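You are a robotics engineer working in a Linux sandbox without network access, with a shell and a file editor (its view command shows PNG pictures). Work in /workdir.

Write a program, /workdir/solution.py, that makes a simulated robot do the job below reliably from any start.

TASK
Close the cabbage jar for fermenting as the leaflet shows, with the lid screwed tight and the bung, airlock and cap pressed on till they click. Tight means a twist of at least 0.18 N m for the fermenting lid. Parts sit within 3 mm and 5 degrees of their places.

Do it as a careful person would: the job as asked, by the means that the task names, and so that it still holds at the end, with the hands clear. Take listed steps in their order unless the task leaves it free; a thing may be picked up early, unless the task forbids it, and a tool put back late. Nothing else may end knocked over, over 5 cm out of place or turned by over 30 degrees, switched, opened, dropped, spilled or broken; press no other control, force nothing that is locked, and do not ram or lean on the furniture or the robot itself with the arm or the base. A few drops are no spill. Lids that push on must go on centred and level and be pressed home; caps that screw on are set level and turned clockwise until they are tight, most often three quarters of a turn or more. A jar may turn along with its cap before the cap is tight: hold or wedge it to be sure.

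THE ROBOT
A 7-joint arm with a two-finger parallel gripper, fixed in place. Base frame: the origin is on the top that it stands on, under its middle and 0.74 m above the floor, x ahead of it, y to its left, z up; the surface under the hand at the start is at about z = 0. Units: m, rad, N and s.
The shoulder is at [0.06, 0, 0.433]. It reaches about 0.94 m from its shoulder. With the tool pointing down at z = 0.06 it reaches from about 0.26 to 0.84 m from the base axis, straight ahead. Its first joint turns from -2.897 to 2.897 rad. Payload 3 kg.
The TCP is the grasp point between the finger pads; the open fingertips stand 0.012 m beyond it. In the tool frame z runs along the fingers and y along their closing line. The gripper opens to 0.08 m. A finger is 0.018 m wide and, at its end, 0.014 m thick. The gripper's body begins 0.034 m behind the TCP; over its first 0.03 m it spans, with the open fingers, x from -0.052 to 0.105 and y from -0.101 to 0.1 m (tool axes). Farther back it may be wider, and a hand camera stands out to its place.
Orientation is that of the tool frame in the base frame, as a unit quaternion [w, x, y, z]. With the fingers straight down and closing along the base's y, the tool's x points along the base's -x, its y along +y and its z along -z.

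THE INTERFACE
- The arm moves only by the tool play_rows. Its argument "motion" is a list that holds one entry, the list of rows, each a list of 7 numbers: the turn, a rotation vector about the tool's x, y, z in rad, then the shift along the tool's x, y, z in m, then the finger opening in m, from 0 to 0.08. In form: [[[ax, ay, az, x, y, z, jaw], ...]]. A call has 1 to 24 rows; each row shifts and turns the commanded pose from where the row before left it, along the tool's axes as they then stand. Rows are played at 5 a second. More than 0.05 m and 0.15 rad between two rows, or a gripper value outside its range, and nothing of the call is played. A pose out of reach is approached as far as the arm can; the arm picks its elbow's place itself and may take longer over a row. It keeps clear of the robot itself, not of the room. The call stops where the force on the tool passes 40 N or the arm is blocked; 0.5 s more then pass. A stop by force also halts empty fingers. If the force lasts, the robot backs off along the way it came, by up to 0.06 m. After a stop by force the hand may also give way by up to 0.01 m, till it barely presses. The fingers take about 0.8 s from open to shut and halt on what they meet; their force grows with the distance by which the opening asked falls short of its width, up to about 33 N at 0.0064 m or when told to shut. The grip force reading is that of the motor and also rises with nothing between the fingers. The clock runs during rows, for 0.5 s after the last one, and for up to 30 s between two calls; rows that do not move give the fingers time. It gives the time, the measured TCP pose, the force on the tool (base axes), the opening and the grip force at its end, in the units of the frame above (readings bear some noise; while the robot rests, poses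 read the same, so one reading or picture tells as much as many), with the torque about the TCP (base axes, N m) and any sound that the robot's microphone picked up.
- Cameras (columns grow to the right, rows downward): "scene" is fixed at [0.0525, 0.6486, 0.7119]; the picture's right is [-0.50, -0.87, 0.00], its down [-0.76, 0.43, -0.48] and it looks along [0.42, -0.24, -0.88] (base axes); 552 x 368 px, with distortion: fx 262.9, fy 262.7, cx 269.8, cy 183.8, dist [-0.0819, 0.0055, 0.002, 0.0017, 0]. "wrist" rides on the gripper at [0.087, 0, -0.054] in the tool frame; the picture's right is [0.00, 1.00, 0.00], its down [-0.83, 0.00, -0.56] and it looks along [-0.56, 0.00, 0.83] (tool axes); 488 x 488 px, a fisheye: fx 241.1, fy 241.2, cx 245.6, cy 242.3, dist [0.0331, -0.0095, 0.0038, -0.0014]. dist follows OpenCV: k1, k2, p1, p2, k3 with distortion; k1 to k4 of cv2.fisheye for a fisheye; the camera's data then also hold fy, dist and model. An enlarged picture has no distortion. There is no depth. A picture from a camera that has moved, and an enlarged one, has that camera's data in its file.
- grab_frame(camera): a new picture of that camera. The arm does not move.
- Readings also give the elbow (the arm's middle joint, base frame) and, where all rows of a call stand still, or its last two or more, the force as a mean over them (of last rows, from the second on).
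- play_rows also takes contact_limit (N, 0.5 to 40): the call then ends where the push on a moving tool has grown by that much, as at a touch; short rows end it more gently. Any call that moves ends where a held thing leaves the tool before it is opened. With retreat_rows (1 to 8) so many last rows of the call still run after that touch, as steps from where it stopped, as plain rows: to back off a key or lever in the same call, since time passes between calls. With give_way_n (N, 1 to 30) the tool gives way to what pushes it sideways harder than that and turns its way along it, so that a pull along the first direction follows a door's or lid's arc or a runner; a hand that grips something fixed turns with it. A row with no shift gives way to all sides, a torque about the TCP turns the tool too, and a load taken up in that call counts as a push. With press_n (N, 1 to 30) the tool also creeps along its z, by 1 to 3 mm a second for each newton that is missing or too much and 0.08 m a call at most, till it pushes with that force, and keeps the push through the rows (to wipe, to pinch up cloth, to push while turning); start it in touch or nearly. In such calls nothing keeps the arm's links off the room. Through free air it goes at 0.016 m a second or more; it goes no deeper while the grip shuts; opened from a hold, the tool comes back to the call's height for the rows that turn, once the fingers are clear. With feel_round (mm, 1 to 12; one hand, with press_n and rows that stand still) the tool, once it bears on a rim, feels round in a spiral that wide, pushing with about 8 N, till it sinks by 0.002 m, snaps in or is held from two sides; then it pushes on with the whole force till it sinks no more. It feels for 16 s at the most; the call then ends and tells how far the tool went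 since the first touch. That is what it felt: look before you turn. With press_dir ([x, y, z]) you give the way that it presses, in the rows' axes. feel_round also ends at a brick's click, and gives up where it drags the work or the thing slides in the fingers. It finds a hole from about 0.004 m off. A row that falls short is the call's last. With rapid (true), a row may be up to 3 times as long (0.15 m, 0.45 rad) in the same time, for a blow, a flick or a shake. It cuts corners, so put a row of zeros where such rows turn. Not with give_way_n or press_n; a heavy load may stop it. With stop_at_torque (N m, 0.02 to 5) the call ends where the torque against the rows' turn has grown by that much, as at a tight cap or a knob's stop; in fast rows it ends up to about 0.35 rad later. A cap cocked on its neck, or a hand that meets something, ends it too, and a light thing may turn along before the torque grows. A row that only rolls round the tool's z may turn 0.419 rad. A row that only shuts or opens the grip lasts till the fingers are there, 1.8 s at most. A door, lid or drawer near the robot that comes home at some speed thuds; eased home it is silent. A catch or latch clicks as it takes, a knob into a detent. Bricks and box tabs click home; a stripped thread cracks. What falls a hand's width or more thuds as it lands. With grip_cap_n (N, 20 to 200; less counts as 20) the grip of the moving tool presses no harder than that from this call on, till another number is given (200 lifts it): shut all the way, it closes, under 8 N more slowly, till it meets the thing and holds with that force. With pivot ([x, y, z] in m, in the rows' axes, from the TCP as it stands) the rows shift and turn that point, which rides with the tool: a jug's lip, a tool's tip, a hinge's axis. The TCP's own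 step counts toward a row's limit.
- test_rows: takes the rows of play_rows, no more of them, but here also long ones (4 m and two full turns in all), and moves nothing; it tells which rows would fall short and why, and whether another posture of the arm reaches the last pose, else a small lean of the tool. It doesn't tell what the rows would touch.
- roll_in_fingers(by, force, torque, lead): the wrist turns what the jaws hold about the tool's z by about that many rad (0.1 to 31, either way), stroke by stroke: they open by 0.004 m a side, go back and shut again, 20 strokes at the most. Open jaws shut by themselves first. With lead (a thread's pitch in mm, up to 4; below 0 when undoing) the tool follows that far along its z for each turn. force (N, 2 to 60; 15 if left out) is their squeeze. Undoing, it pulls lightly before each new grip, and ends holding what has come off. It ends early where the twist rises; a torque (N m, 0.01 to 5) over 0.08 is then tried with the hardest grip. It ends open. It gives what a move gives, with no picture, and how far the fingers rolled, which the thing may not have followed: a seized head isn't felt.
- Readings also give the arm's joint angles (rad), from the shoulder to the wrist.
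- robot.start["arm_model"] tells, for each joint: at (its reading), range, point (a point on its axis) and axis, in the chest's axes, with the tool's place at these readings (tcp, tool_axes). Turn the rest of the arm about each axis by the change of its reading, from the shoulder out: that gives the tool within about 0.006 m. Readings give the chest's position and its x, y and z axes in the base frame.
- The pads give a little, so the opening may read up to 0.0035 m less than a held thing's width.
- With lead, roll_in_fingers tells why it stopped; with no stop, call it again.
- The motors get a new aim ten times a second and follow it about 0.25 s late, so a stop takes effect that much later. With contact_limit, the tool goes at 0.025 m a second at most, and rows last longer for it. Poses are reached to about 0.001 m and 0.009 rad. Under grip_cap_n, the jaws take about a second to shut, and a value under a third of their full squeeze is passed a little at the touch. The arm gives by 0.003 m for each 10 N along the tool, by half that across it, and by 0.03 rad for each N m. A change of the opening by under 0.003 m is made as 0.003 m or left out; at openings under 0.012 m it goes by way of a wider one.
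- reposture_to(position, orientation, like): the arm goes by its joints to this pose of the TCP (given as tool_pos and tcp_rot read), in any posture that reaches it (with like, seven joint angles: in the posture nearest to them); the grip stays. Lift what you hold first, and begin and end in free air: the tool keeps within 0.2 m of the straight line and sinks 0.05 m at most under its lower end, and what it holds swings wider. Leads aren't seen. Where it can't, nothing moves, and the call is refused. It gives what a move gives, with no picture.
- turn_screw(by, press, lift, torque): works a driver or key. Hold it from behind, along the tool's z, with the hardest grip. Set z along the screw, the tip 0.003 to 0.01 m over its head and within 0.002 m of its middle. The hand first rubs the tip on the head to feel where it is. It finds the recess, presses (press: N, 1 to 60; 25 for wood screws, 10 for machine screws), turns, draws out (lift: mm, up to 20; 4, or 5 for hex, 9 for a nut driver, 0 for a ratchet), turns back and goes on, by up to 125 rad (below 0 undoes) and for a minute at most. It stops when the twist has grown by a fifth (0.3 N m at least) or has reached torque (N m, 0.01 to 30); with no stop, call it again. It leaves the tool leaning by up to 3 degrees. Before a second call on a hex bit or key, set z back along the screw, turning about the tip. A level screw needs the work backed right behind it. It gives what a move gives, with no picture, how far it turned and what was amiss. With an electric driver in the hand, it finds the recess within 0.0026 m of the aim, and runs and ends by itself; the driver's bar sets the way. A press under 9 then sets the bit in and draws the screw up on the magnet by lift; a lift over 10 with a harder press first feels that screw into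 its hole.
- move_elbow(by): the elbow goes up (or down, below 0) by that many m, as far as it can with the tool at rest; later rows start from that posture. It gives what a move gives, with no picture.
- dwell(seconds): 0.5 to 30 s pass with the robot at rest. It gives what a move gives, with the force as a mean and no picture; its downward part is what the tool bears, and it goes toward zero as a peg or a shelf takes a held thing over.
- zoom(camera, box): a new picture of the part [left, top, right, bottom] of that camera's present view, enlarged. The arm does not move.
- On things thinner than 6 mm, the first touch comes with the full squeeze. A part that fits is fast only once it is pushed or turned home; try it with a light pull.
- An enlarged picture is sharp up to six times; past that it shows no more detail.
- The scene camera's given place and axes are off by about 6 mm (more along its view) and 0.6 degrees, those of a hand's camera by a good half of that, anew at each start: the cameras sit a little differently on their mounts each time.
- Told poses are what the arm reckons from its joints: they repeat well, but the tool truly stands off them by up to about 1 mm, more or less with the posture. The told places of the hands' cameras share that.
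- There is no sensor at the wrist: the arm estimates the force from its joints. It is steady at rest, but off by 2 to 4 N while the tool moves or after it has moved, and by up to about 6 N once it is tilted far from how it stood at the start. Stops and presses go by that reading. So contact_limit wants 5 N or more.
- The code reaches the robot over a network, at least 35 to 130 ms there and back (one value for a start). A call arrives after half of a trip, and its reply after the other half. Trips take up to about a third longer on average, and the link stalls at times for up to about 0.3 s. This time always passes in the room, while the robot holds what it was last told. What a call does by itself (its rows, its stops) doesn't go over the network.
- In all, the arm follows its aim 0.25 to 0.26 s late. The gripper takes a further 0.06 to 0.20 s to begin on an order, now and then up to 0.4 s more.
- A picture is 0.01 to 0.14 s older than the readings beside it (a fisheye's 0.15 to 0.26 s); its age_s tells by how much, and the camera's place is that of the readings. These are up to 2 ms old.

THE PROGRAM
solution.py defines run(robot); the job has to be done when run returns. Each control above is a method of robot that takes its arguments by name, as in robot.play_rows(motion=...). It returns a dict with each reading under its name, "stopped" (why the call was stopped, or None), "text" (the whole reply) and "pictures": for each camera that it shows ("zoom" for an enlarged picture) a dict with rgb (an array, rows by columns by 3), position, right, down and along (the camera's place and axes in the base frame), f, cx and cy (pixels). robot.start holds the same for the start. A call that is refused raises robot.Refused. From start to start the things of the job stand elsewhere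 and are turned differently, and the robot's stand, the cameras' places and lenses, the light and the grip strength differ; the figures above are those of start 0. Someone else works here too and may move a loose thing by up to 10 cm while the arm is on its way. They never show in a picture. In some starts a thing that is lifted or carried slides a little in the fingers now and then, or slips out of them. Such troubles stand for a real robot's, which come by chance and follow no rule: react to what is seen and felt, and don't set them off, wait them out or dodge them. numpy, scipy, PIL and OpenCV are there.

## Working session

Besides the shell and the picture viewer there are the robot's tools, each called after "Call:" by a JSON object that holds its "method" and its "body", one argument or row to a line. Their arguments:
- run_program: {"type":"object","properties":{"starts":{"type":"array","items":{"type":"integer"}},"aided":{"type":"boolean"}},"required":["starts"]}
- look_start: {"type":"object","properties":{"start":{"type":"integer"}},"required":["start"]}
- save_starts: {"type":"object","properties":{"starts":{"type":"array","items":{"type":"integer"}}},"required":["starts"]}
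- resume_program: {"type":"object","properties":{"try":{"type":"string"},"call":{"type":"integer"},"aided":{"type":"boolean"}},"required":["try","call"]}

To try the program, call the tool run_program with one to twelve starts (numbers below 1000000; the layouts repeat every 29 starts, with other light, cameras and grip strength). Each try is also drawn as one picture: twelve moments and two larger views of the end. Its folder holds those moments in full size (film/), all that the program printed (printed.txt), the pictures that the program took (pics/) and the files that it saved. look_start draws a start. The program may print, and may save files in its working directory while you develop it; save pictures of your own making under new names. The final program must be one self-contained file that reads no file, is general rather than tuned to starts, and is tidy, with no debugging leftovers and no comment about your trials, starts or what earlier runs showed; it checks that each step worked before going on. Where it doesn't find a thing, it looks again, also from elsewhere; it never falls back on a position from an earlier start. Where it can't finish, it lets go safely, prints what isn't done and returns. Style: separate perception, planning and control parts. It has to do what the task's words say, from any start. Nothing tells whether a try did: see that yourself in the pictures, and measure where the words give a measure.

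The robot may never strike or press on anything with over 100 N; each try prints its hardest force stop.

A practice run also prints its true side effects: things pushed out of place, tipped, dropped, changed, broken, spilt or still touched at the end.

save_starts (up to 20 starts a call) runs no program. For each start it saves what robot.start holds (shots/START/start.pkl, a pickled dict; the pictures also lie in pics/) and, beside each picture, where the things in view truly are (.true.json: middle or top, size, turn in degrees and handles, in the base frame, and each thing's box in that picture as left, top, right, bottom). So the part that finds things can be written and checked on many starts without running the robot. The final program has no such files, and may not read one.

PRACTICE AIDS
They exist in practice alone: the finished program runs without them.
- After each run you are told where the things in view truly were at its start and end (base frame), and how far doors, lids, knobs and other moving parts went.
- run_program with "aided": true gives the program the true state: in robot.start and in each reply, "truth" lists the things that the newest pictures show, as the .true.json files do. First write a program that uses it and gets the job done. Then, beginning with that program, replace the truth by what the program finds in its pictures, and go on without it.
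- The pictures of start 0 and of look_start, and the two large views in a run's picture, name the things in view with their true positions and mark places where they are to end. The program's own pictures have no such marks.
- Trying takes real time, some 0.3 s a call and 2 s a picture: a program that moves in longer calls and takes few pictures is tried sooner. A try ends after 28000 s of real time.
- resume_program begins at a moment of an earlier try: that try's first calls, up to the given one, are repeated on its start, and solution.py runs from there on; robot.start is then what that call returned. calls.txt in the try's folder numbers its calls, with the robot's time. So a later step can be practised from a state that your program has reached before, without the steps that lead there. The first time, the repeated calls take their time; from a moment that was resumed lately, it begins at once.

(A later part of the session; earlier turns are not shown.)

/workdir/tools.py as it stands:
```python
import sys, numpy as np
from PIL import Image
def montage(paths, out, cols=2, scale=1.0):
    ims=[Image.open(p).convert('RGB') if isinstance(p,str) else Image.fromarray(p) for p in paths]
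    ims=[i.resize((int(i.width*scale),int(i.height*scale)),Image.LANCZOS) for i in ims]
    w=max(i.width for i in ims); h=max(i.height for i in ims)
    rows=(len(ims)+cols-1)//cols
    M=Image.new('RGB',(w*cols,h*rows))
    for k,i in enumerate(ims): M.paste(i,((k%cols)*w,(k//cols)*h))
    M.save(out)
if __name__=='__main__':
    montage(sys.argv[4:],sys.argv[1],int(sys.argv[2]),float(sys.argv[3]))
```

View /workdir/tmp/m1.png

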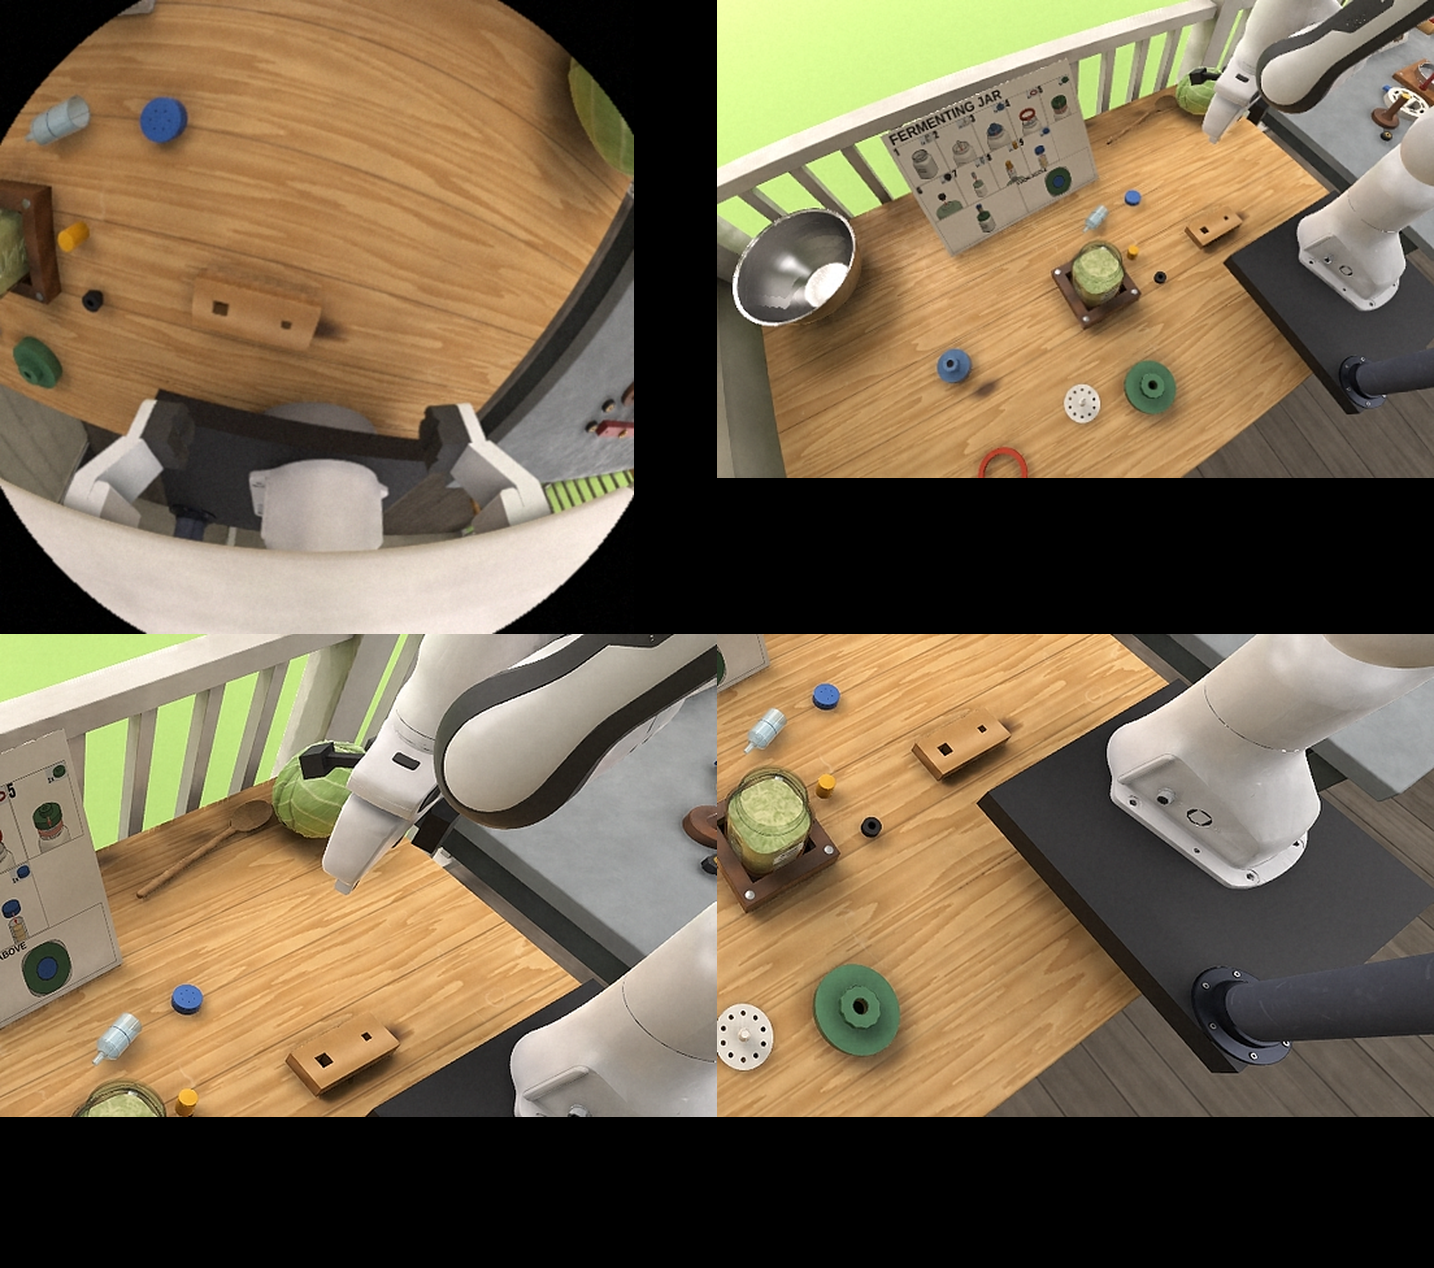

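```bash
cd /workdir; cat > kin0.py <<'EOF'
import pickle,re,numpy as np,json,cv2
from scipy.spatial.transform import Rotation as Rot
def load(s): return pickle.load(open(f'/workdir/shots/{s}/start.pkl','rb'))
def fk(m,q):
    T=np.eye(4)
    for i in range(7):
        R=Rot.from_rotvec(np.array(m['axis'][i])/np.linalg.norm(m['axis'][i])*(q[i]-m['at'][i])).as_matrix(); p=np.array(m['point'][i])
        A=np.eye(4);A[:3,:3]=R;A[:3,3]=p-R@p;T=T@A
    E=np.eye(4);E[:3,:3]=np.array(m['tool_axes']).T;E[:3,3]=m['tcp']
    T=T@E;T[2,3]+=0.433
    return T
def ray(pic,u):
    K=np.array([[pic['f'],0,pic['cx']],[0,pic.get('fy',pic['f']),pic['cy']],[0,0,1]]);u=np.array(u,float).reshape(-1,1,2)
    if pic.get('model')=='fisheye': x=cv2.fisheye.undistortPoints(u,K,np.array(pic['dist']))
    else: x=cv2.undistortPoints(u,K,np.array(pic.get('dist',np.zeros(5))))
    x=np.c_[x.reshape(-1,2),np.ones(len(u))]
    return np.array(pic['position']),x@np.array([pic['right'],pic['down'],pic['along']])
def onz(pic,u,z):
    c,d=ray(pic,u);return c+d*((z-c[2])/d[:,2])[:,None]
if __name__=='__main__':
    m=load(0)['arm_model']
    for l in open('runs/003_start0/printed.txt'):
        g=re.match(r'go \[(.*?)\] err mm \[(.*?)\].* q \[(.*?)\]',l)
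        if g:
            p=np.array(g[1].split(),float)+np.array(g[2].split(),float)/1000;q=np.array(g[3].split(','),float)
            print(np.round((fk(m,q)[:3,3]-p)*1000,1),end=' ')
    print()
    print(np.round(fk(m,np.zeros(7)),4))
    for s in range(15): print(np.round(fk(load(s)['arm_model'],np.zeros(7))[:3,3],4),end=' ')
    pic=json.load(open('runs/005_start0/pics/041_zoom.json'))
    print(); print(onz(pic,(np.array([[990,797],[1238,1071],[1178,680],[1436,895],[1242,1015]])-[717,634])/1.3,0.10))
    for z in (0.07,0.075,0.08): print(onz(pic,(np.array([[978,803],[1213,1072]])-[717,634])/1.3,z))
EOF
python3 kin0.py
```

```text
[-0.7  0.3  0.1] [-0.3  0.3  0.2] [-0.3  0.4 -0.1] [-0.2  0.2 -0.3] [-0.4 -0.1 -0.8] [-0.3  0.2  0.1] [ 0.2  0.  -0. ] [ 0.2 -0.1 -0. ] [-0.4 -0.1 -0.4] [-0.5  0.1 -0.2] [-0.   0.3 -0.1] [0.3 0.1 0.2] [ 0.2 -0.  -0.1] [ 0.2 -0.4 -0.5] [ 0.1 -0.3 -0.4] [ 0.  -0.4 -0.5] [-0.4  0.5  0.3] [-0.4  0.1 -0.2] [ 0.1 -0.5 -0.5] [ 0.5 -0.2 -0.3] [0.6 0.1 0. ] [0.7 0.5 0.6] [-0.4 -0.1 -0.3] [0.1 0.2 0.3] [0.4 0.3 0.4] [-0.7 -0.   0.3] [ 0.2 -0.  -0.3] [-0.8  0.1 -0.9] 
[[ 1.0000e+00 -2.0000e-04  0.0000e+00 -2.8100e-02]
 [ 2.0000e-04  1.0000e+00 -1.0000e-04 -1.0000e-04]
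 [-0.0000e+00  1.0000e-04  1.0000e+00  1.3401e+00]
 [ 0.0000e+00  0.0000e+00  0.0000e+00  1.0000e+00]]
[-2.8100e-02 -1.0000e-04  1.3401e+00] [-0.0281  0.      1.34  ] [-0.0279  0.      1.3401] [-0.0279  0.      1.3399] [-0.0281 -0.      1.3401] [-0.0282 -0.      1.3399] [-2.81e-02  1.00e-04  1.34e+00] [-0.0281  0.      1.34  ] [-2.7900e-02  1.0000e-04  1.3401e+00] [-2.7900e-02 -1.0000e-04  1.3401e+00] [-2.79e-02 -1.00e-04  1.34e+00] [-0.0281  0.      1.3401] [-0.0281  0.      1.34  ] [-0.028   0.      1.3399] [-0.028  0.     1.34 ] 
[[ 0.14093282  0.22004577  0.1       ]
 [-0.19605627  0.21621935  0.1       ]
 [ 0.14640528 -0.12565267  0.1       ]
 [-0.19440548 -0.12542344  0.1       ]
 [-0.16622663  0.16921217  0.1       ]]
[[ 0.14648659  0.21805613  0.07      ]
 [-0.19632593  0.21767192  0.07      ]]
[[ 0.14575449  0.2214098   0.075     ]
 [-0.19438773  0.22102858  0.075     ]]
[[ 0.1450224   0.22476347  0.08      ]
 [-0.19244954  0.22438524  0.08      ]]
```

```bash
cd /workdir; cat >> kin0.py <<'EOF'
def proj(pic,P):
    K=np.array([[pic['f'],0,pic['cx']],[0,pic.get('fy',pic['f']),pic['cy']],[0,0,1]])
    v=(np.array(P,float).reshape(-1,3)-pic['position'])@np.array([pic['right'],pic['down'],pic['along']]).T
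    if pic.get('model')=='fisheye': u=cv2.fisheye.projectPoints(v.reshape(-1,1,3),np.zeros(3),np.zeros(3),K,np.array(pic['dist']))[0]
    else: u=cv2.projectPoints(v,np.zeros(3),np.zeros(3),K,np.array(pic.get('dist',np.zeros(5)),float))[0]
    u=u.reshape(-1,2); u[(v[:,2]<0.02)|((np.hypot(v[:,0],v[:,1])>1.7*v[:,2])&(pic.get('model')!='fisheye'))]=np.nan
    return u
def boxpts(lo,hi,n=40):
    import itertools
    C=np.array(list(itertools.product(*zip(lo,hi))));out=[]
    for i in range(8):
        for j in range(i):
            if (C[i]!=C[j]).sum()==1: out.append(np.linspace(C[i],C[j],n))
    return np.concatenate(out)
def dots(img,u,col,s=1,r=1):
    for p in u:
        if np.isfinite(p).all() and abs(p).max()<5000: cv2.circle(img,(int(round((p[0]+.5)*s-.5)),int(round((p[1]+.5)*s-.5))),r,col,-1)
EOF
python3 - <<'EOF'
from kin0 import *
from tools import montage
ims=[]
for s in (0,4,5,6,8,10,11,12,13):
    d=load(s);pic=d['pictures']['scene'];im=pic['rgb'].copy()
    dots(im,proj(pic,boxpts([-.195,-.125,.075],[.143,.22,.1])),(255,0,0),r=0)
    dots(im,proj(pic,np.linspace([-.15,.17,.1],[-.15,.17,.9],80)),(255,255,0),r=0)
    ims.append(im)
montage(ims,'tmp/m1.png',3,1.15)
ims=[]
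for s in (1,2,3,7,9,14):
    d=load(s);pic=d['pictures']['scene'];im=cv2.resize(pic['rgb'],None,fx=3,fy=3,interpolation=cv2.INTER_CUBIC)
    T=fk(d['arm_model'],d['arm_model']['at'])
    f=lambda P:proj(pic,P@T[:3,:3].T+T[:3,3])
    dots(im,f(boxpts([-.032,-.101,-.10],[.032,.101,-.034])),(255,0,0),3,r=1)
    dots(im,f(boxpts([.07,-.02,-.085],[.11,.02,-.045],10)),(0,255,0),3,r=1)
    dots(im,f(boxpts([-.05,-.05,-.21],[.05,.05,-.10],20)),(0,255,255),3,r=1)
    u=np.nanmean(f(np.array([[0.02,0,-.07]])),0)*3; x0=int(np.clip(u[0]-300,0,im.shape[1]-600)); y0=int(np.clip(u[1]-250,0,im.shape[0]-500))
    ims.append(im[y0:y0+500,x0:x0+600])
montage(ims,'tmp/m2.png',3,1)
EOF
```

```text
(no output)
```

View /workdir/tmp/m1.png

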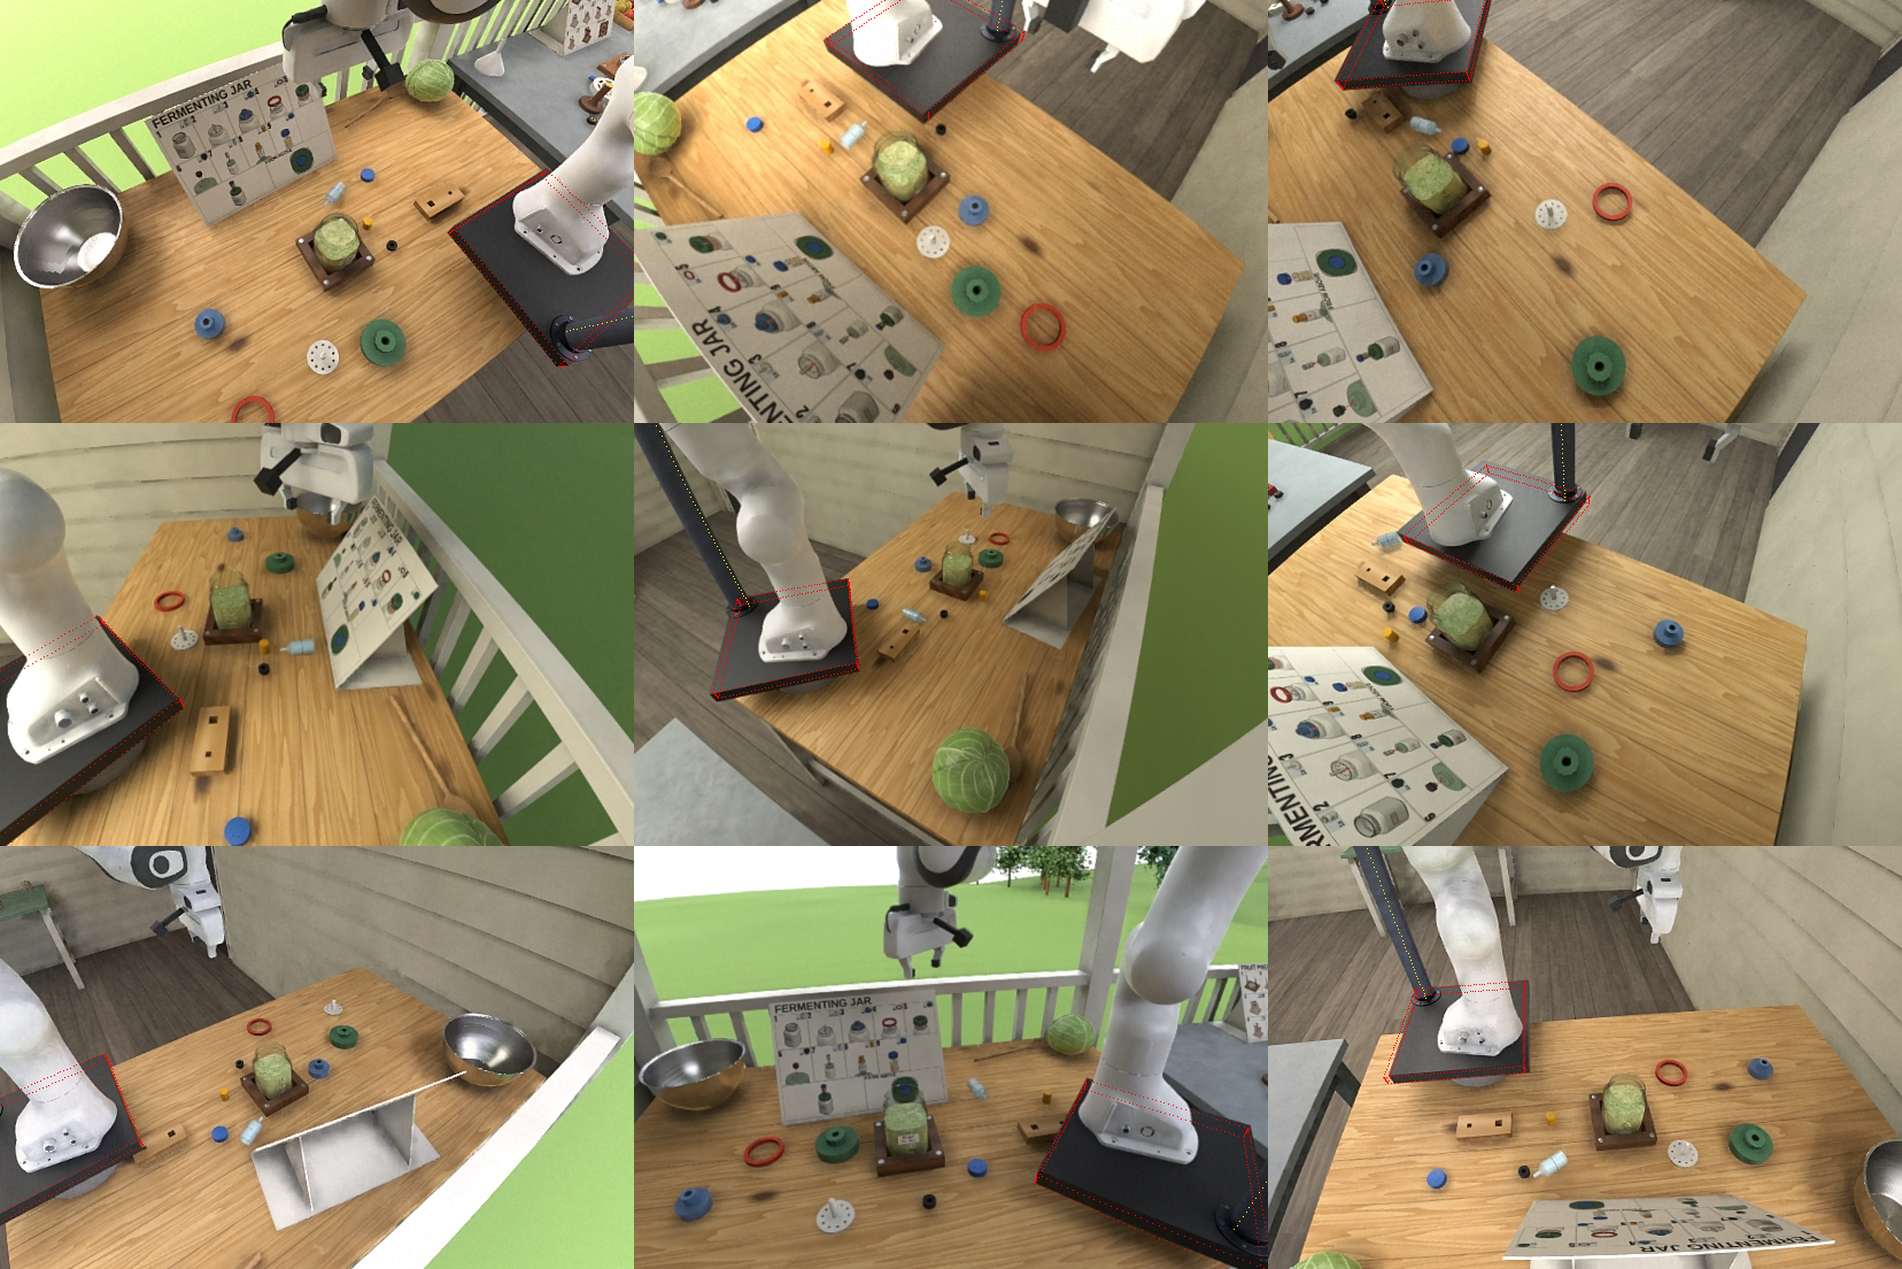

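View /workdir/tmp/m2.png

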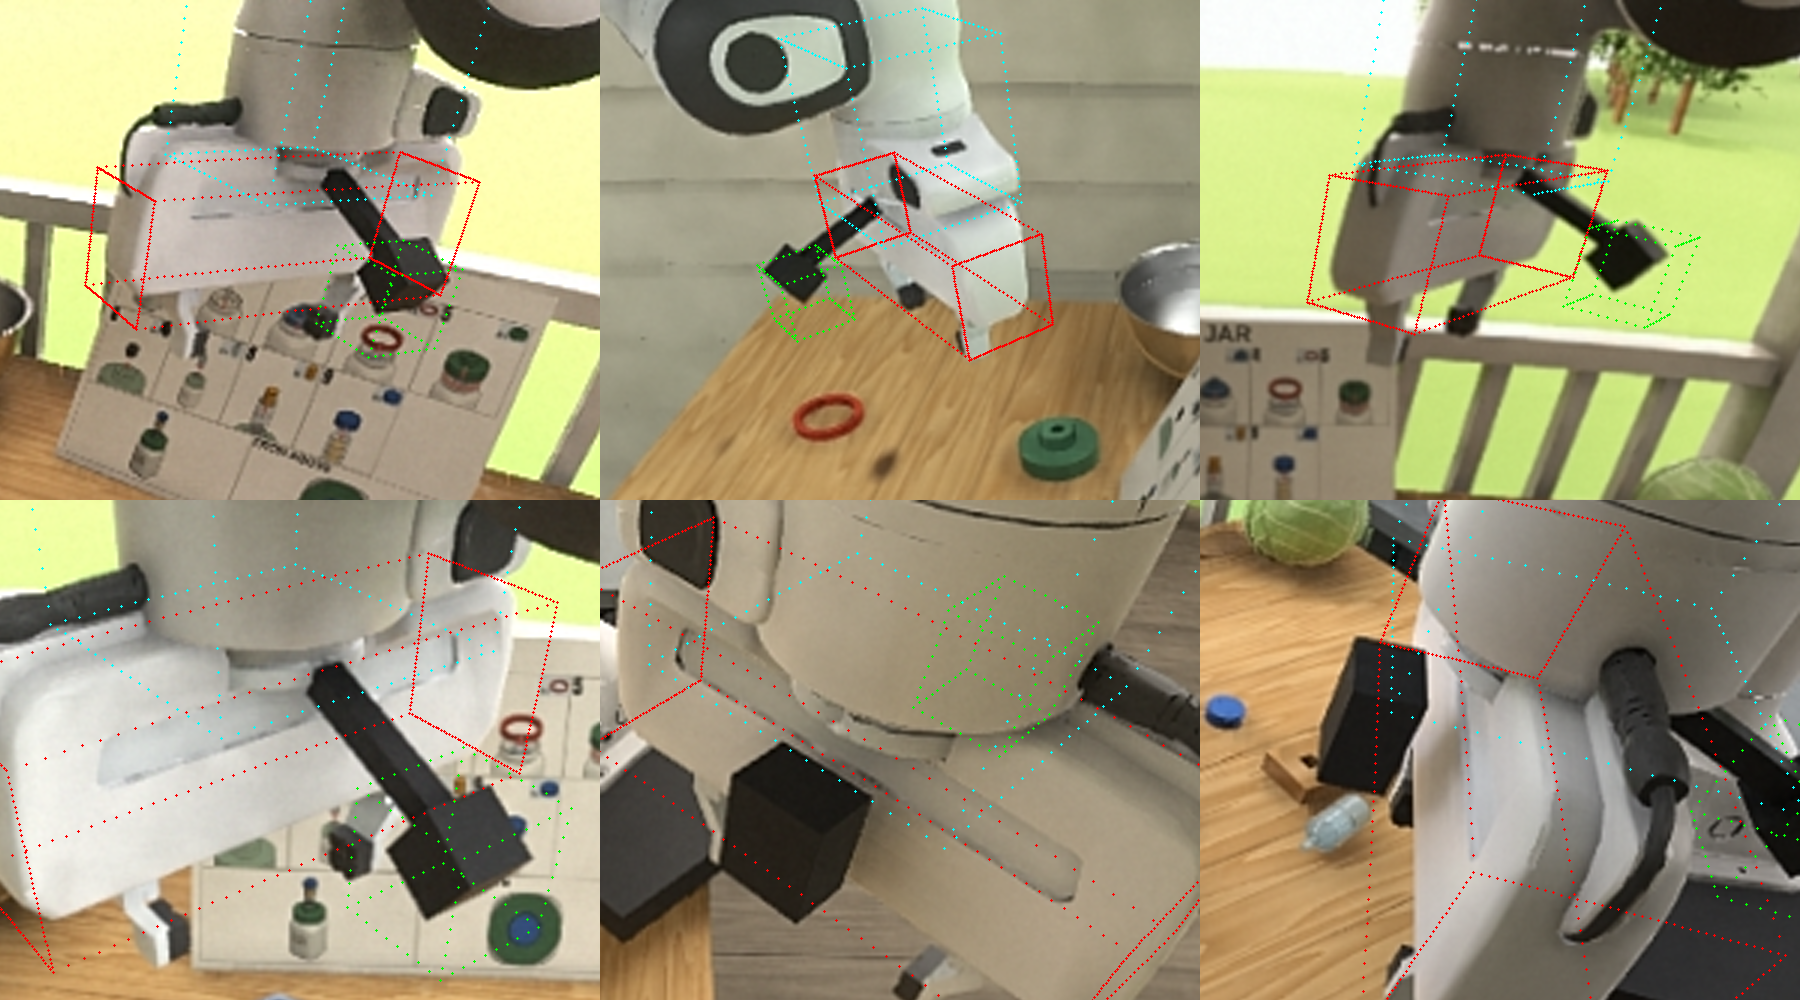

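```bash
cd /workdir; cat > lib0.py <<'EOF'
import numpy as np, pickle, cv2
from scipy.spatial.transform import Rotation as Rot
def q2R(q): return Rot.from_quat([q[1],q[2],q[3],q[0]]).as_matrix()
def R2q(R):
    q=Rot.from_matrix(R).as_quat(); return [q[3],q[0],q[1],q[2]]
def rv2R(v): return Rot.from_rotvec(v).as_matrix()
def down(yaw,tilt=0):
    x=np.array([np.cos(yaw),np.sin(yaw),0]); z=np.array([0,0,-1.]); R=np.stack([x,np.cross(z,x),z],1)
    return R@rv2R([0,tilt,0])
def az(p): return np.arctan2(p[1],p[0]-0.06)
CAMP=np.array([0.087,0,-0.054]); CAMR=np.array([[0,1,0],[-0.8267,0,-0.5627],[-0.5627,0,0.8267]]).T
def fish(pic,P):
    c=np.array(pic['position']);R=np.stack([pic['right'],pic['down'],pic['along']],1); v=(np.atleast_2d(P)-c)@R
    r=np.hypot(v[:,0],v[:,1])+1e-12; th=np.arctan2(r,v[:,2]); k=pic['dist']
    td=th*(1+k[0]*th**2+k[1]*th**4+k[2]*th**6+k[3]*th**8)
    return np.stack([pic['cx']+pic['f']*td*v[:,0]/r,pic['cy']+pic['fy']*td*v[:,1]/r],1)
WR=dict(f=241.1,fy=241.2,cx=245.6,cy=242.3,dist=[0.0331,-0.0095,0.0038,-0.0014])
class Arm:
    def __init__(s,robot):
        s.r=robot; s.last=robot.start; s.jaw=0.08; s.p,s.R=s.pose(); s.shots=[]; s.T={}; s.upd(robot.start)
    def upd(s,r):
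        for t in r.get('truth',[]): s.T[t['name']]=t
    def pose(s): return np.array(s.last['tool_pos']),q2R(s.last['tcp_rot'])
    def sync(s): s.p,s.R=s.pose()
    def st(s,tag):
        l=s.last; p1,R1=s.pose()
        extra={k:v for k,v in l.items() if k not in('stopped','text','time','tool_pos','tcp_rot','wrist_force','torque','opening','grasp_force','joint angles','elbow',"joints allow a turn about the tool's z of",'chest position','chest axes','truth','pictures')}
        print(tag,'t',l['time'],'p',l['tool_pos'],'e',np.round((p1-s.p)*1000,1),np.round(np.degrees(Rot.from_matrix(R1@s.R.T).as_rotvec()),1),'F',l['wrist_force'],'T',l['torque'],'o',l['opening'],l['grasp_force'],l['stopped'] or '',extra or '')
    def play(s,rows,**k):
        s.last=s.r.play_rows(motion=[[list(map(float,r)) for r in rows]],**k)
        for r in rows: s.p=s.p+s.R@np.array(r[3:6],float); s.R=s.R@rv2R(r[:3])
        return s.last
    def rows(s,p,R,step=0.04,astep=0.14,jaw=None):
        p0,R0=s.p,s.R; p=np.array(p,float)
        if jaw is not None: s.jaw=jaw
        rv=Rot.from_matrix(R0.T@R).as_rotvec()
        n=int(max(1,np.ceil(np.linalg.norm(p-p0)/step),np.ceil(np.linalg.norm(rv)/astep)))
        return [[*(rv/n),*((R0@rv2R(rv*i/n)).T@(p-p0)/n),s.jaw] for i in range(n)]
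    def go(s,p,R=None,step=0.04,jaw=None,still=0,quiet=False,**k):
        if R is None: R=s.R
        rows=s.rows(p,R,step,jaw=jaw)+[[0,0,0,0,0,0,s.jaw]]*still
        for i in range(0,len(rows),24):
            s.play(rows[i:i+24],**k)
            if s.last['stopped']: break
        off=np.linalg.norm(s.pose()[0]-s.p)>0.002
        if not quiet or off or s.last['stopped']: s.st('go')
        if off or s.last['stopped']: s.sync()
        return s.last
    def grip(s,jaw,**k):
        s.jaw=jaw; s.play([[0,0,0,0,0,0,jaw]],**k); s.st('grip'); return s.last
    def look(s,P,half,tag=''):
        p,R=s.pose(); c=p+R@CAMP; RR=R@CAMR
        pic=dict(WR,position=c,right=RR[:,0],down=RR[:,1],along=RR[:,2])
        u=fish(pic,np.array(P))[0]; h=max(41,half/np.linalg.norm(P-c)*241)
        r=s.r.zoom(camera='wrist',box=[int(max(0,u[0]-h)),int(max(0,u[1]-h)),int(min(488,u[0]+h)),int(min(488,u[1]+h))]); s.upd(r)
        s.keep(tag,r['pictures']['zoom'],r); return r
    def keep(s,tag,pic,r):
        s.shots.append(dict(tag=tag,pic=pic,last={k:v for k,v in s.last.items() if k!='pictures'},truth=r.get('truth'))); pickle.dump(s.shots,open('shots.pkl','wb'))
    def scene(s,P,half,tag=''):
        if not hasattr(s,'S'): s.S=s.r.start['pictures']['scene'] if 'scene' in s.r.start['pictures'] else s.r.grab_frame(camera='scene')['pictures']['scene']
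        pic=s.S; K=np.array([[pic['f'],0,pic['cx']],[0,pic['fy'],pic['cy']],[0,0,1]])
        v=(np.array(P)-pic['position'])@np.array([pic['right'],pic['down'],pic['along']]).T
        u=cv2.projectPoints(v[None],np.zeros(3),np.zeros(3),K,np.array(pic['dist'],float))[0].ravel(); h=max(30,half/v[2]*pic['f'])
        r=s.r.zoom(camera='scene',box=[int(max(0,u[0]-h)),int(max(0,u[1]-h)),int(min(552,u[0]+h)),int(min(368,u[1]+h))]); s.upd(r)
        s.keep(tag,r['pictures']['zoom'],r); return r
    def tr(s,n): t=s.T.get(n); print('   TRUTH',t); return t
EOF
cat > body.py <<'EOF'
def run(robot):
    a=Arm(robot); print(robot.start['pictures']['scene']['position'],robot.start['pictures']['scene']['along'])
    a.go([0.42,-0.2,0.33],down(np.pi-0.5),still=2)
    a.upd(robot.grab_frame(camera='wrist'))
    a.look(np.array([0.35,-0.28,0.1]),0.08)
    print(a.T.keys())
    for n,half in [('cabbage jar',0.085),('follower disc',0.045),('rim seal',0.055),('fermenting lid',0.06),('stoneware weight',0.045),('airlock',0.05),('airlock cap',0.03),('airlock bell',0.03),('rubber bung',0.03)]:
        t=a.tr(n); c=np.array(t['centre']); y0=az(c)+np.pi
        z={'cabbage jar':0.22,'airlock bell':0.14,'follower disc':0.13}.get(n,0.10)
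        a.go([*a.p[:2],0.23],quiet=True); a.go([c[0],c[1],0.23],down(y0),quiet=True)
        for dy in ((0,-1.7,0,1.7) if n!='cabbage jar' else (0,-1.2,0,1.2)):
            a.go([c[0],c[1],z+0.01],down(y0+dy),quiet=True); a.go([c[0],c[1],z],still=2,quiet=True)
            a.look(c+[0,0,0.04*(n=='cabbage jar')],half,n)
        a.go([*a.p[:2],0.23],down(y0),quiet=True)
EOF
cat lib0.py body.py > solution.py
```

```text
(no output)
```

Call:
{"method": "run_program", "body": {
  "starts": [13],
  "aided": true
}}

```text
start 13: the program ran to its end; ended at 199 s after 138 calls; force stops 0; side effects: none; picture: runs/006_start13/film.png
truly, at the start (base frame, m): follower disc middle [0.487, -0.353, 0.025], turned -88.0 degrees; stoneware weight middle [0.778, -0.138, 0.02], turned -135.0 degrees; rim seal middle [0.526, -0.121, 0.006], turned 115.0 degrees; airlock bell middle [0.191, -0.236, 0.016], turned 126.0 degrees; fermenting lid middle [0.65, -0.352, 0.021], turned 87.0 degrees; rubber bung middle [0.126, -0.364, 0.011], turned -21.0 degrees; airlock middle [0.181, -0.357, 0.017], turned -150.0 degrees; airlock cap middle [-0.069, -0.36, 0.008], turned 46.0 degrees
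truly, at the end (base frame, m): follower disc middle [0.487, -0.353, 0.025], turned -88.0 degrees; stoneware weight middle [0.778, -0.138, 0.02], turned -135.0 degrees; rim seal middle [0.526, -0.121, 0.006], turned 115.0 degrees; airlock bell middle [0.191, -0.236, 0.016], turned 126.0 degrees; fermenting lid middle [0.65, -0.352, 0.021], turned 87.0 degrees; rubber bung middle [0.126, -0.364, 0.011], turned -21.0 degrees; airlock middle [0.181, -0.357, 0.017], turned -150.0 degrees; airlock cap middle [-0.069, -0.36, 0.008], turned 46.0 degrees; drying block middle [0.03, -0.24, 0.011], turned -180.0 degrees; cabbage jar middle [0.36, -0.255, 0.079], turned -180.0 degrees; leaflet middle [0.346, -0.537, 0.133], turned 175.0 degrees; kraut spoon middle [-0.04, -0.63, 0.008], turned -168.0 degrees; green cabbage middle [-0.22, -0.59, 0.068], turned -180.0 degrees
[ 0.2204 -0.6462  0.7126] [ 0.0696  0.6551 -0.7523]
go t 2.5 p [0.4197, -0.2004, 0.3307] e [-0.3 -0.4  0.7] [0.  0.1 0.2] F [1.3, -0.2, -2.0] T [-0.22, 0.08, -0.12] o 0.0802 0.0  {'mean force': [1.05, -0.54, -1.51]}
dict_keys(['follower disc', 'stoneware weight', 'rim seal', 'airlock bell', 'fermenting lid', 'rubber bung', 'airlock', 'airlock cap', 'cabbage jar', 'leaflet'])
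   TRUTH {'name': 'cabbage jar', 'centre': [0.36, -0.255, 0.079], 'size': [0.094, 0.094, 0.138], 'yaw': -180.0, 'tilt': 0, 'foot_top_z': [0.01, 0.148]}
   TRUTH {'name': 'follower disc', 'centre': [0.487, -0.353, 0.025], 'size': [0.068, 0.068, 0.049], 'yaw': -88.0, 'tilt': 0, 'foot_top_z': [0.0, 0.049]}
   TRUTH {'name': 'rim seal', 'centre': [0.526, -0.121, 0.006], 'size': [0.086, 0.086, 0.011], 'yaw': 115.0, 'tilt': 0, 'foot_top_z': [0.0, 0.011]}
go t 56.1 p [0.5265, -0.1211, 0.1023] e [ 0.5 -0.1  2.3] [ 0.  0. -0.] F [2.4, 1.4, 0.0] T [-0.05, 0.15, -0.1] o 0.0802 0.0  {'mean force': [2.31, 1.18, -0.32]}
   TRUTH {'name': 'fermenting lid', 'centre': [0.65, -0.352, 0.021], 'size': [0.095, 0.095, 0.042], 'yaw': 87.0, 'tilt': 0, 'foot_top_z': [0.0, 0.042]}
   TRUTH {'name': 'stoneware weight', 'centre': [0.778, -0.138, 0.02], 'size': [0.064, 0.064, 0.04], 'yaw': -135.0, 'tilt': 0, 'foot_top_z': [0.0, 0.04]}
go t 90.2 p [0.7781, -0.1382, 0.1122] e [ 0.1 -0.2  2.2] [0.  0.  0.1] F [-0.8, 1.3, -1.1] T [-0.32, -0.16, -0.03] o 0.0802 0.1  
   TRUTH {'name': 'airlock', 'centre': [0.181, -0.357, 0.017], 'size': [0.034, 0.034, 0.079], 'yaw': -150.0, 'tilt': 90, 'foot_top_z': [0.0, 0.034]}
   TRUTH {'name': 'airlock cap', 'centre': [-0.069, -0.36, 0.008], 'size': [0.04, 0.04, 0.015], 'yaw': 46.0, 'tilt': 0, 'foot_top_z': [0.0, 0.015]}
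go t 134.6 p [-0.0694, -0.3596, 0.232] e [-0.4  0.4  2. ] [0.  0.  0.1] F [1.5, -0.1, 0.1] T [0.12, -0.01, -0.24] o 0.0802 0.0  
   TRUTH {'name': 'airlock bell', 'centre': [0.191, -0.236, 0.016], 'size': [0.023, 0.023, 0.031], 'yaw': 126.0, 'tilt': 0, 'foot_top_z': [0.0, 0.031]}
   TRUTH {'name': 'rubber bung', 'centre': [0.126, -0.364, 0.011], 'size': [0.025, 0.025, 0.021], 'yaw': -21.0, 'tilt': 0, 'foot_top_z': [0.0, 0.021]}
go t 186.5 p [0.1262, -0.3646, 0.1019] e [ 0.2 -0.6  1.9] [ 0.   0.  -0.1] F [1.7, 0.8, 0.7] T [-0.23, 0.08, -0.01] o 0.0802 0.0  {'mean force': [1.73, 0.59, 0.16]}
```

```bash
cd /workdir; cat > meas.py <<'EOF'
import pickle,numpy as np,cv2,sys
from scipy.spatial.transform import Rotation as Rot
from scipy.optimize import least_squares
from tools import montage
def rv2R(v): return Rot.from_rotvec(v).as_matrix()
def cam(pic,corr):
    R=np.stack([pic['right'],pic['down'],pic['along']],1); c=np.array(pic['position'])
    return c+R@corr[:3],R@rv2R(corr[3:])
def proj(pic,corr,P):
    c,R=cam(pic,corr); v=(P-c)@R
    return v[:,:2]/v[:,2:]*pic['f']+[pic['cx'],pic['cy']]
def inside(prof):
    img=np.zeros((1600,700),np.uint8); cv2.fillPoly(img,[np.round(np.array([(r*10,z*10+20) for r,z in prof])).astype(np.int32)],1)
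    return cv2.erode(img,np.ones((5,5),np.uint8))
def visible(img,P,c):
    d=c-P; d/=np.linalg.norm(d,axis=1)[:,None]; t=np.arange(0.0003,0.11,0.0005)
    Q=P[:,None]+d[:,None]*t[None,:,None]
    r=(np.hypot(Q[...,0],Q[...,1])*1e4).astype(int); z=(Q[...,2]*1e4+20).astype(int)
    return ~img[np.clip(z,0,1599),np.clip(r,0,699)].any(1)
def search(lab,u,n,L):
    s=np.arange(-L-2,L+2.01,0.5); t=np.stack([-n[:,1],n[:,0]],1); acc=0
    for k in (-2,-1,0,1,2):
        q=(u[:,None]+n[:,None]*s[None,:,None]+k*t[:,None]).astype(np.float32)
        acc=acc+cv2.remap(lab,q[...,0],q[...,1],cv2.INTER_LINEAR,borderMode=cv2.BORDER_REPLICATE)/5
    g=np.linalg.norm(acc[:,4:]-acc[:,:-4],axis=2); s=s[2:-2]
    pk=(g[:,1:-1]>=g[:,:-2])&(g[:,1:-1]>=g[:,2:])
    sc=np.minimum(g[:,1:-1],25)*pk*np.exp(-0.5*(s[1:-1]/(0.7*L))**2)
    i=sc.argmax(1)+1; k=np.arange(len(u)); a,b,c=g[k,i-1],g[k,i],g[k,i+1]
    off=s[i]+0.25*np.clip((a-c)/np.minimum(a-2*b+c,-1e-6),-1,1)
    return off,np.where(sc.max(1)>0,b,0)
ANG=np.linspace(0,2*np.pi,90,endpoint=False)
def circ(r,z): return np.stack([r*np.cos(ANG),r*np.sin(ANG),np.full(len(ANG),z)],1)/1000
if __name__=='__main__':
    S=[s for s in pickle.load(open('runs/006_start13/shots.pkl','rb'))]
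    M={'follower disc':([(0,0),(34,0),(34,3.5),(5.5,3.5),(5.5,46),(3.5,49),(0,49)],[1,2,5]),
       'rim seal':([(34,0),(43,0),(43,11),(34,11)],[0,1,2,3]),
       'fermenting lid':([(9,0),(47.5,0),(47.5,24),(21,24),(21,42),(9,42)],[1,2,5]),
       'stoneware weight':([(7,0),(32,0),(32,19),(13.5,19),(13.5,40),(7,40)],[1,2,4,5]),
       'airlock cap':([(0,0),(20,0),(20,14),(19,15),(0,15)],[1,2]),
       'airlock bell':([(0,0),(11.5,0),(11.5,30),(10.5,31),(0,31)],[1,2]),
       'rubber bung':([(5,0),(8.5,0),(8.5,9),(12.5,9),(12.5,21),(6,21),(5,19.5)],[3,4,5])}
    names=list(M); corr=np.zeros(6); pos={}; prof={n:np.array(M[n][0],float) for n in M}
    for s in S:
        if s['tag'] in M:
            s['lab']=cv2.GaussianBlur(cv2.cvtColor(s['pic']['rgb'],cv2.COLOR_RGB2LAB).astype(np.float32),(0,0),0.8)*np.float32([.6,1,1])
            pos[s['tag']]=np.array([t for t in s['truth'] if t['name']==s['tag']][0]['centre'][:2]+[0.])
    true={n:pos[n].copy() for n in pos}
    for it,L in enumerate([30,30,20,15,10,8,5,4,3,3]):
        obs=[]
        for s in S:
            n=s['tag']
            if n not in M: continue
            img=inside(prof[n]); c,R=cam(s['pic'],corr)
            for k in M[n][1]:
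                P=circ(*prof[n][k]); v=visible(img,P,c-pos[n]); u=proj(s['pic'],corr,P+pos[n])
                t=np.roll(u,-1,0)-np.roll(u,1,0); nn=np.stack([t[:,1],-t[:,0]],1)/np.linalg.norm(t,axis=1)[:,None]
                v&=(u>5).all(1)&(u<482).all(1)
                if v.sum()<3: continue
                off,g=search(s['lab'],u[v],nn[v],L); ok=g>3
                idx=np.where(v)[0][ok]; obs.append((s,n,k,idx,nn[idx],u[idx]+nn[idx]*off[ok,None]))
        free=[(n,k) for n in names for k in M[n][1]] if it>=3 else []
        def unpack(x):
            cr=x[:6]; ps={n:np.r_[x[6+3*i:9+3*i]] for i,n in enumerate(names)}; pf={n:prof[n].copy() for n in names}
            for j,(n,k) in enumerate(free): pf[n][k]=x[6+3*len(names)+2*j:][:2]*1000
            return cr,ps,pf
        def res(x,detail=False):
            cr,ps,pf=unpack(x)
            out=[((proj(s['pic'],cr,circ(*pf[n][k])[idx]+ps[n])-e)*nn).sum(1) for s,n,k,idx,nn,e in obs]
            if detail: return out
            pr=[cr[:3]/0.003,cr[3:]/0.006]+[[ps[n][2]/0.0005] for n in names]
            for n,k in free:
                d=pf[n][k]-M[n][0][k]; known=np.array([M[n][0][k][0]==max(p[0] for p in M[n][0]),M[n][0][k][1] in (0,max(p[1] for p in M[n][0]))])
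                pr.append(d/np.where(known,0.05,2))
            return np.concatenate(out+pr)
        x=np.r_[corr,np.concatenate([pos[n] for n in names]),np.ravel([prof[n][k] for n,k in free])/1000]
        r=least_squares(res,x,loss='soft_l1',f_scale=max(0.7,L/6),x_scale=1e-3,max_nfev=12)
        corr,pos,prof=unpack(r.x); print(L,np.round(corr*1000,2),np.median(abs(r.fun)))
    for n in names: print(n,np.round((pos[n]-true[n])*1000,2),[tuple(np.round(prof[n][k],1).tolist()) for k in M[n][1]])
    pickle.dump((corr,pos,prof),open('tmp/meas13.pkl','wb'))
    ims=[]
    for n in names:
        s=[s for s in S if s['tag']==n][1]; im=s['pic']['rgb'].copy()
        for k in M[n][1]:
            P=circ(*prof[n][k]); v=visible(inside(prof[n]),P,cam(s['pic'],corr)[0]-pos[n])
            for p in proj(s['pic'],corr,P+pos[n])[v]: cv2.circle(im,tuple(np.round(p).astype(int).tolist()),1,(255,255,0),-1)
        ims.append(im)
    ims+=[s['pic']['rgb'] for s in S if s['tag']=='cabbage jar'][1::2]
    montage(ims,'tmp/m1.png',3,1.2)
EOF
time python3 meas.py
```

```text
30 [ 0.77  1.53  6.12  5.1   9.06 -5.69] 1.9449295834923672
30 [ 2.23  2.36  7.72 10.18  1.75 -7.8 ] 1.278972086688122
20 [ 2.4   2.27  7.78  9.42  0.74 -6.57] 1.0558092870110032
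15 [ 2.18  2.32  7.25  8.85  2.24 -8.19] 0.5725435061186519
10 [  0.72   2.12   7.18   7.59  12.33 -22.67] 0.4643834128617585
8 [ -1.26   2.04   7.14   6.87  25.9  -42.38] 0.4361184828281073
5 [ -2.42   1.92   7.12   5.91  33.92 -54.31] 0.4057165396225306
4 [ -2.93   1.87   7.11   5.51  37.49 -59.68] 0.39224459456812744
3 [ -3.41   1.77   7.14   4.86  40.76 -64.49] 0.38085777822295774
3 [ -3.47   1.72   7.14   4.59  41.14 -65.07] 0.3818278319272616
follower disc [0.59 0.42 0.64] [(33.3, 0.0), (34.1, 3.2), (4.1, 49.0)]
rim seal [-0.38  0.38  0.32] [(34.0, -0.1), (43.0, 0.0), (43.0, 11.0), (33.9, 11.0)]
fermenting lid [ 0.37  0.03 -0.59] [(47.4, 0.0), (47.5, 25.2), (7.9, 42.0)]
stoneware weight [-0.26  0.48  0.36] [(32.2, -0.0), (32.1, 19.7), (14.1, 40.1), (7.1, 40.0)]
airlock cap [ 0.71 -0.49  0.56] [(20.0, 0.0), (20.5, 13.4)]
airlock bell [ 0.18 -0.13 -0.11] [(11.6, -0.0), (11.7, 29.9)]
rubber bung [0.42 0.08 0.01] [(12.5, 9.4), (12.5, 21.4), (4.7, 20.2)]
real	0m21.359s
user	0m25.702s
sys	0m0.436s
```

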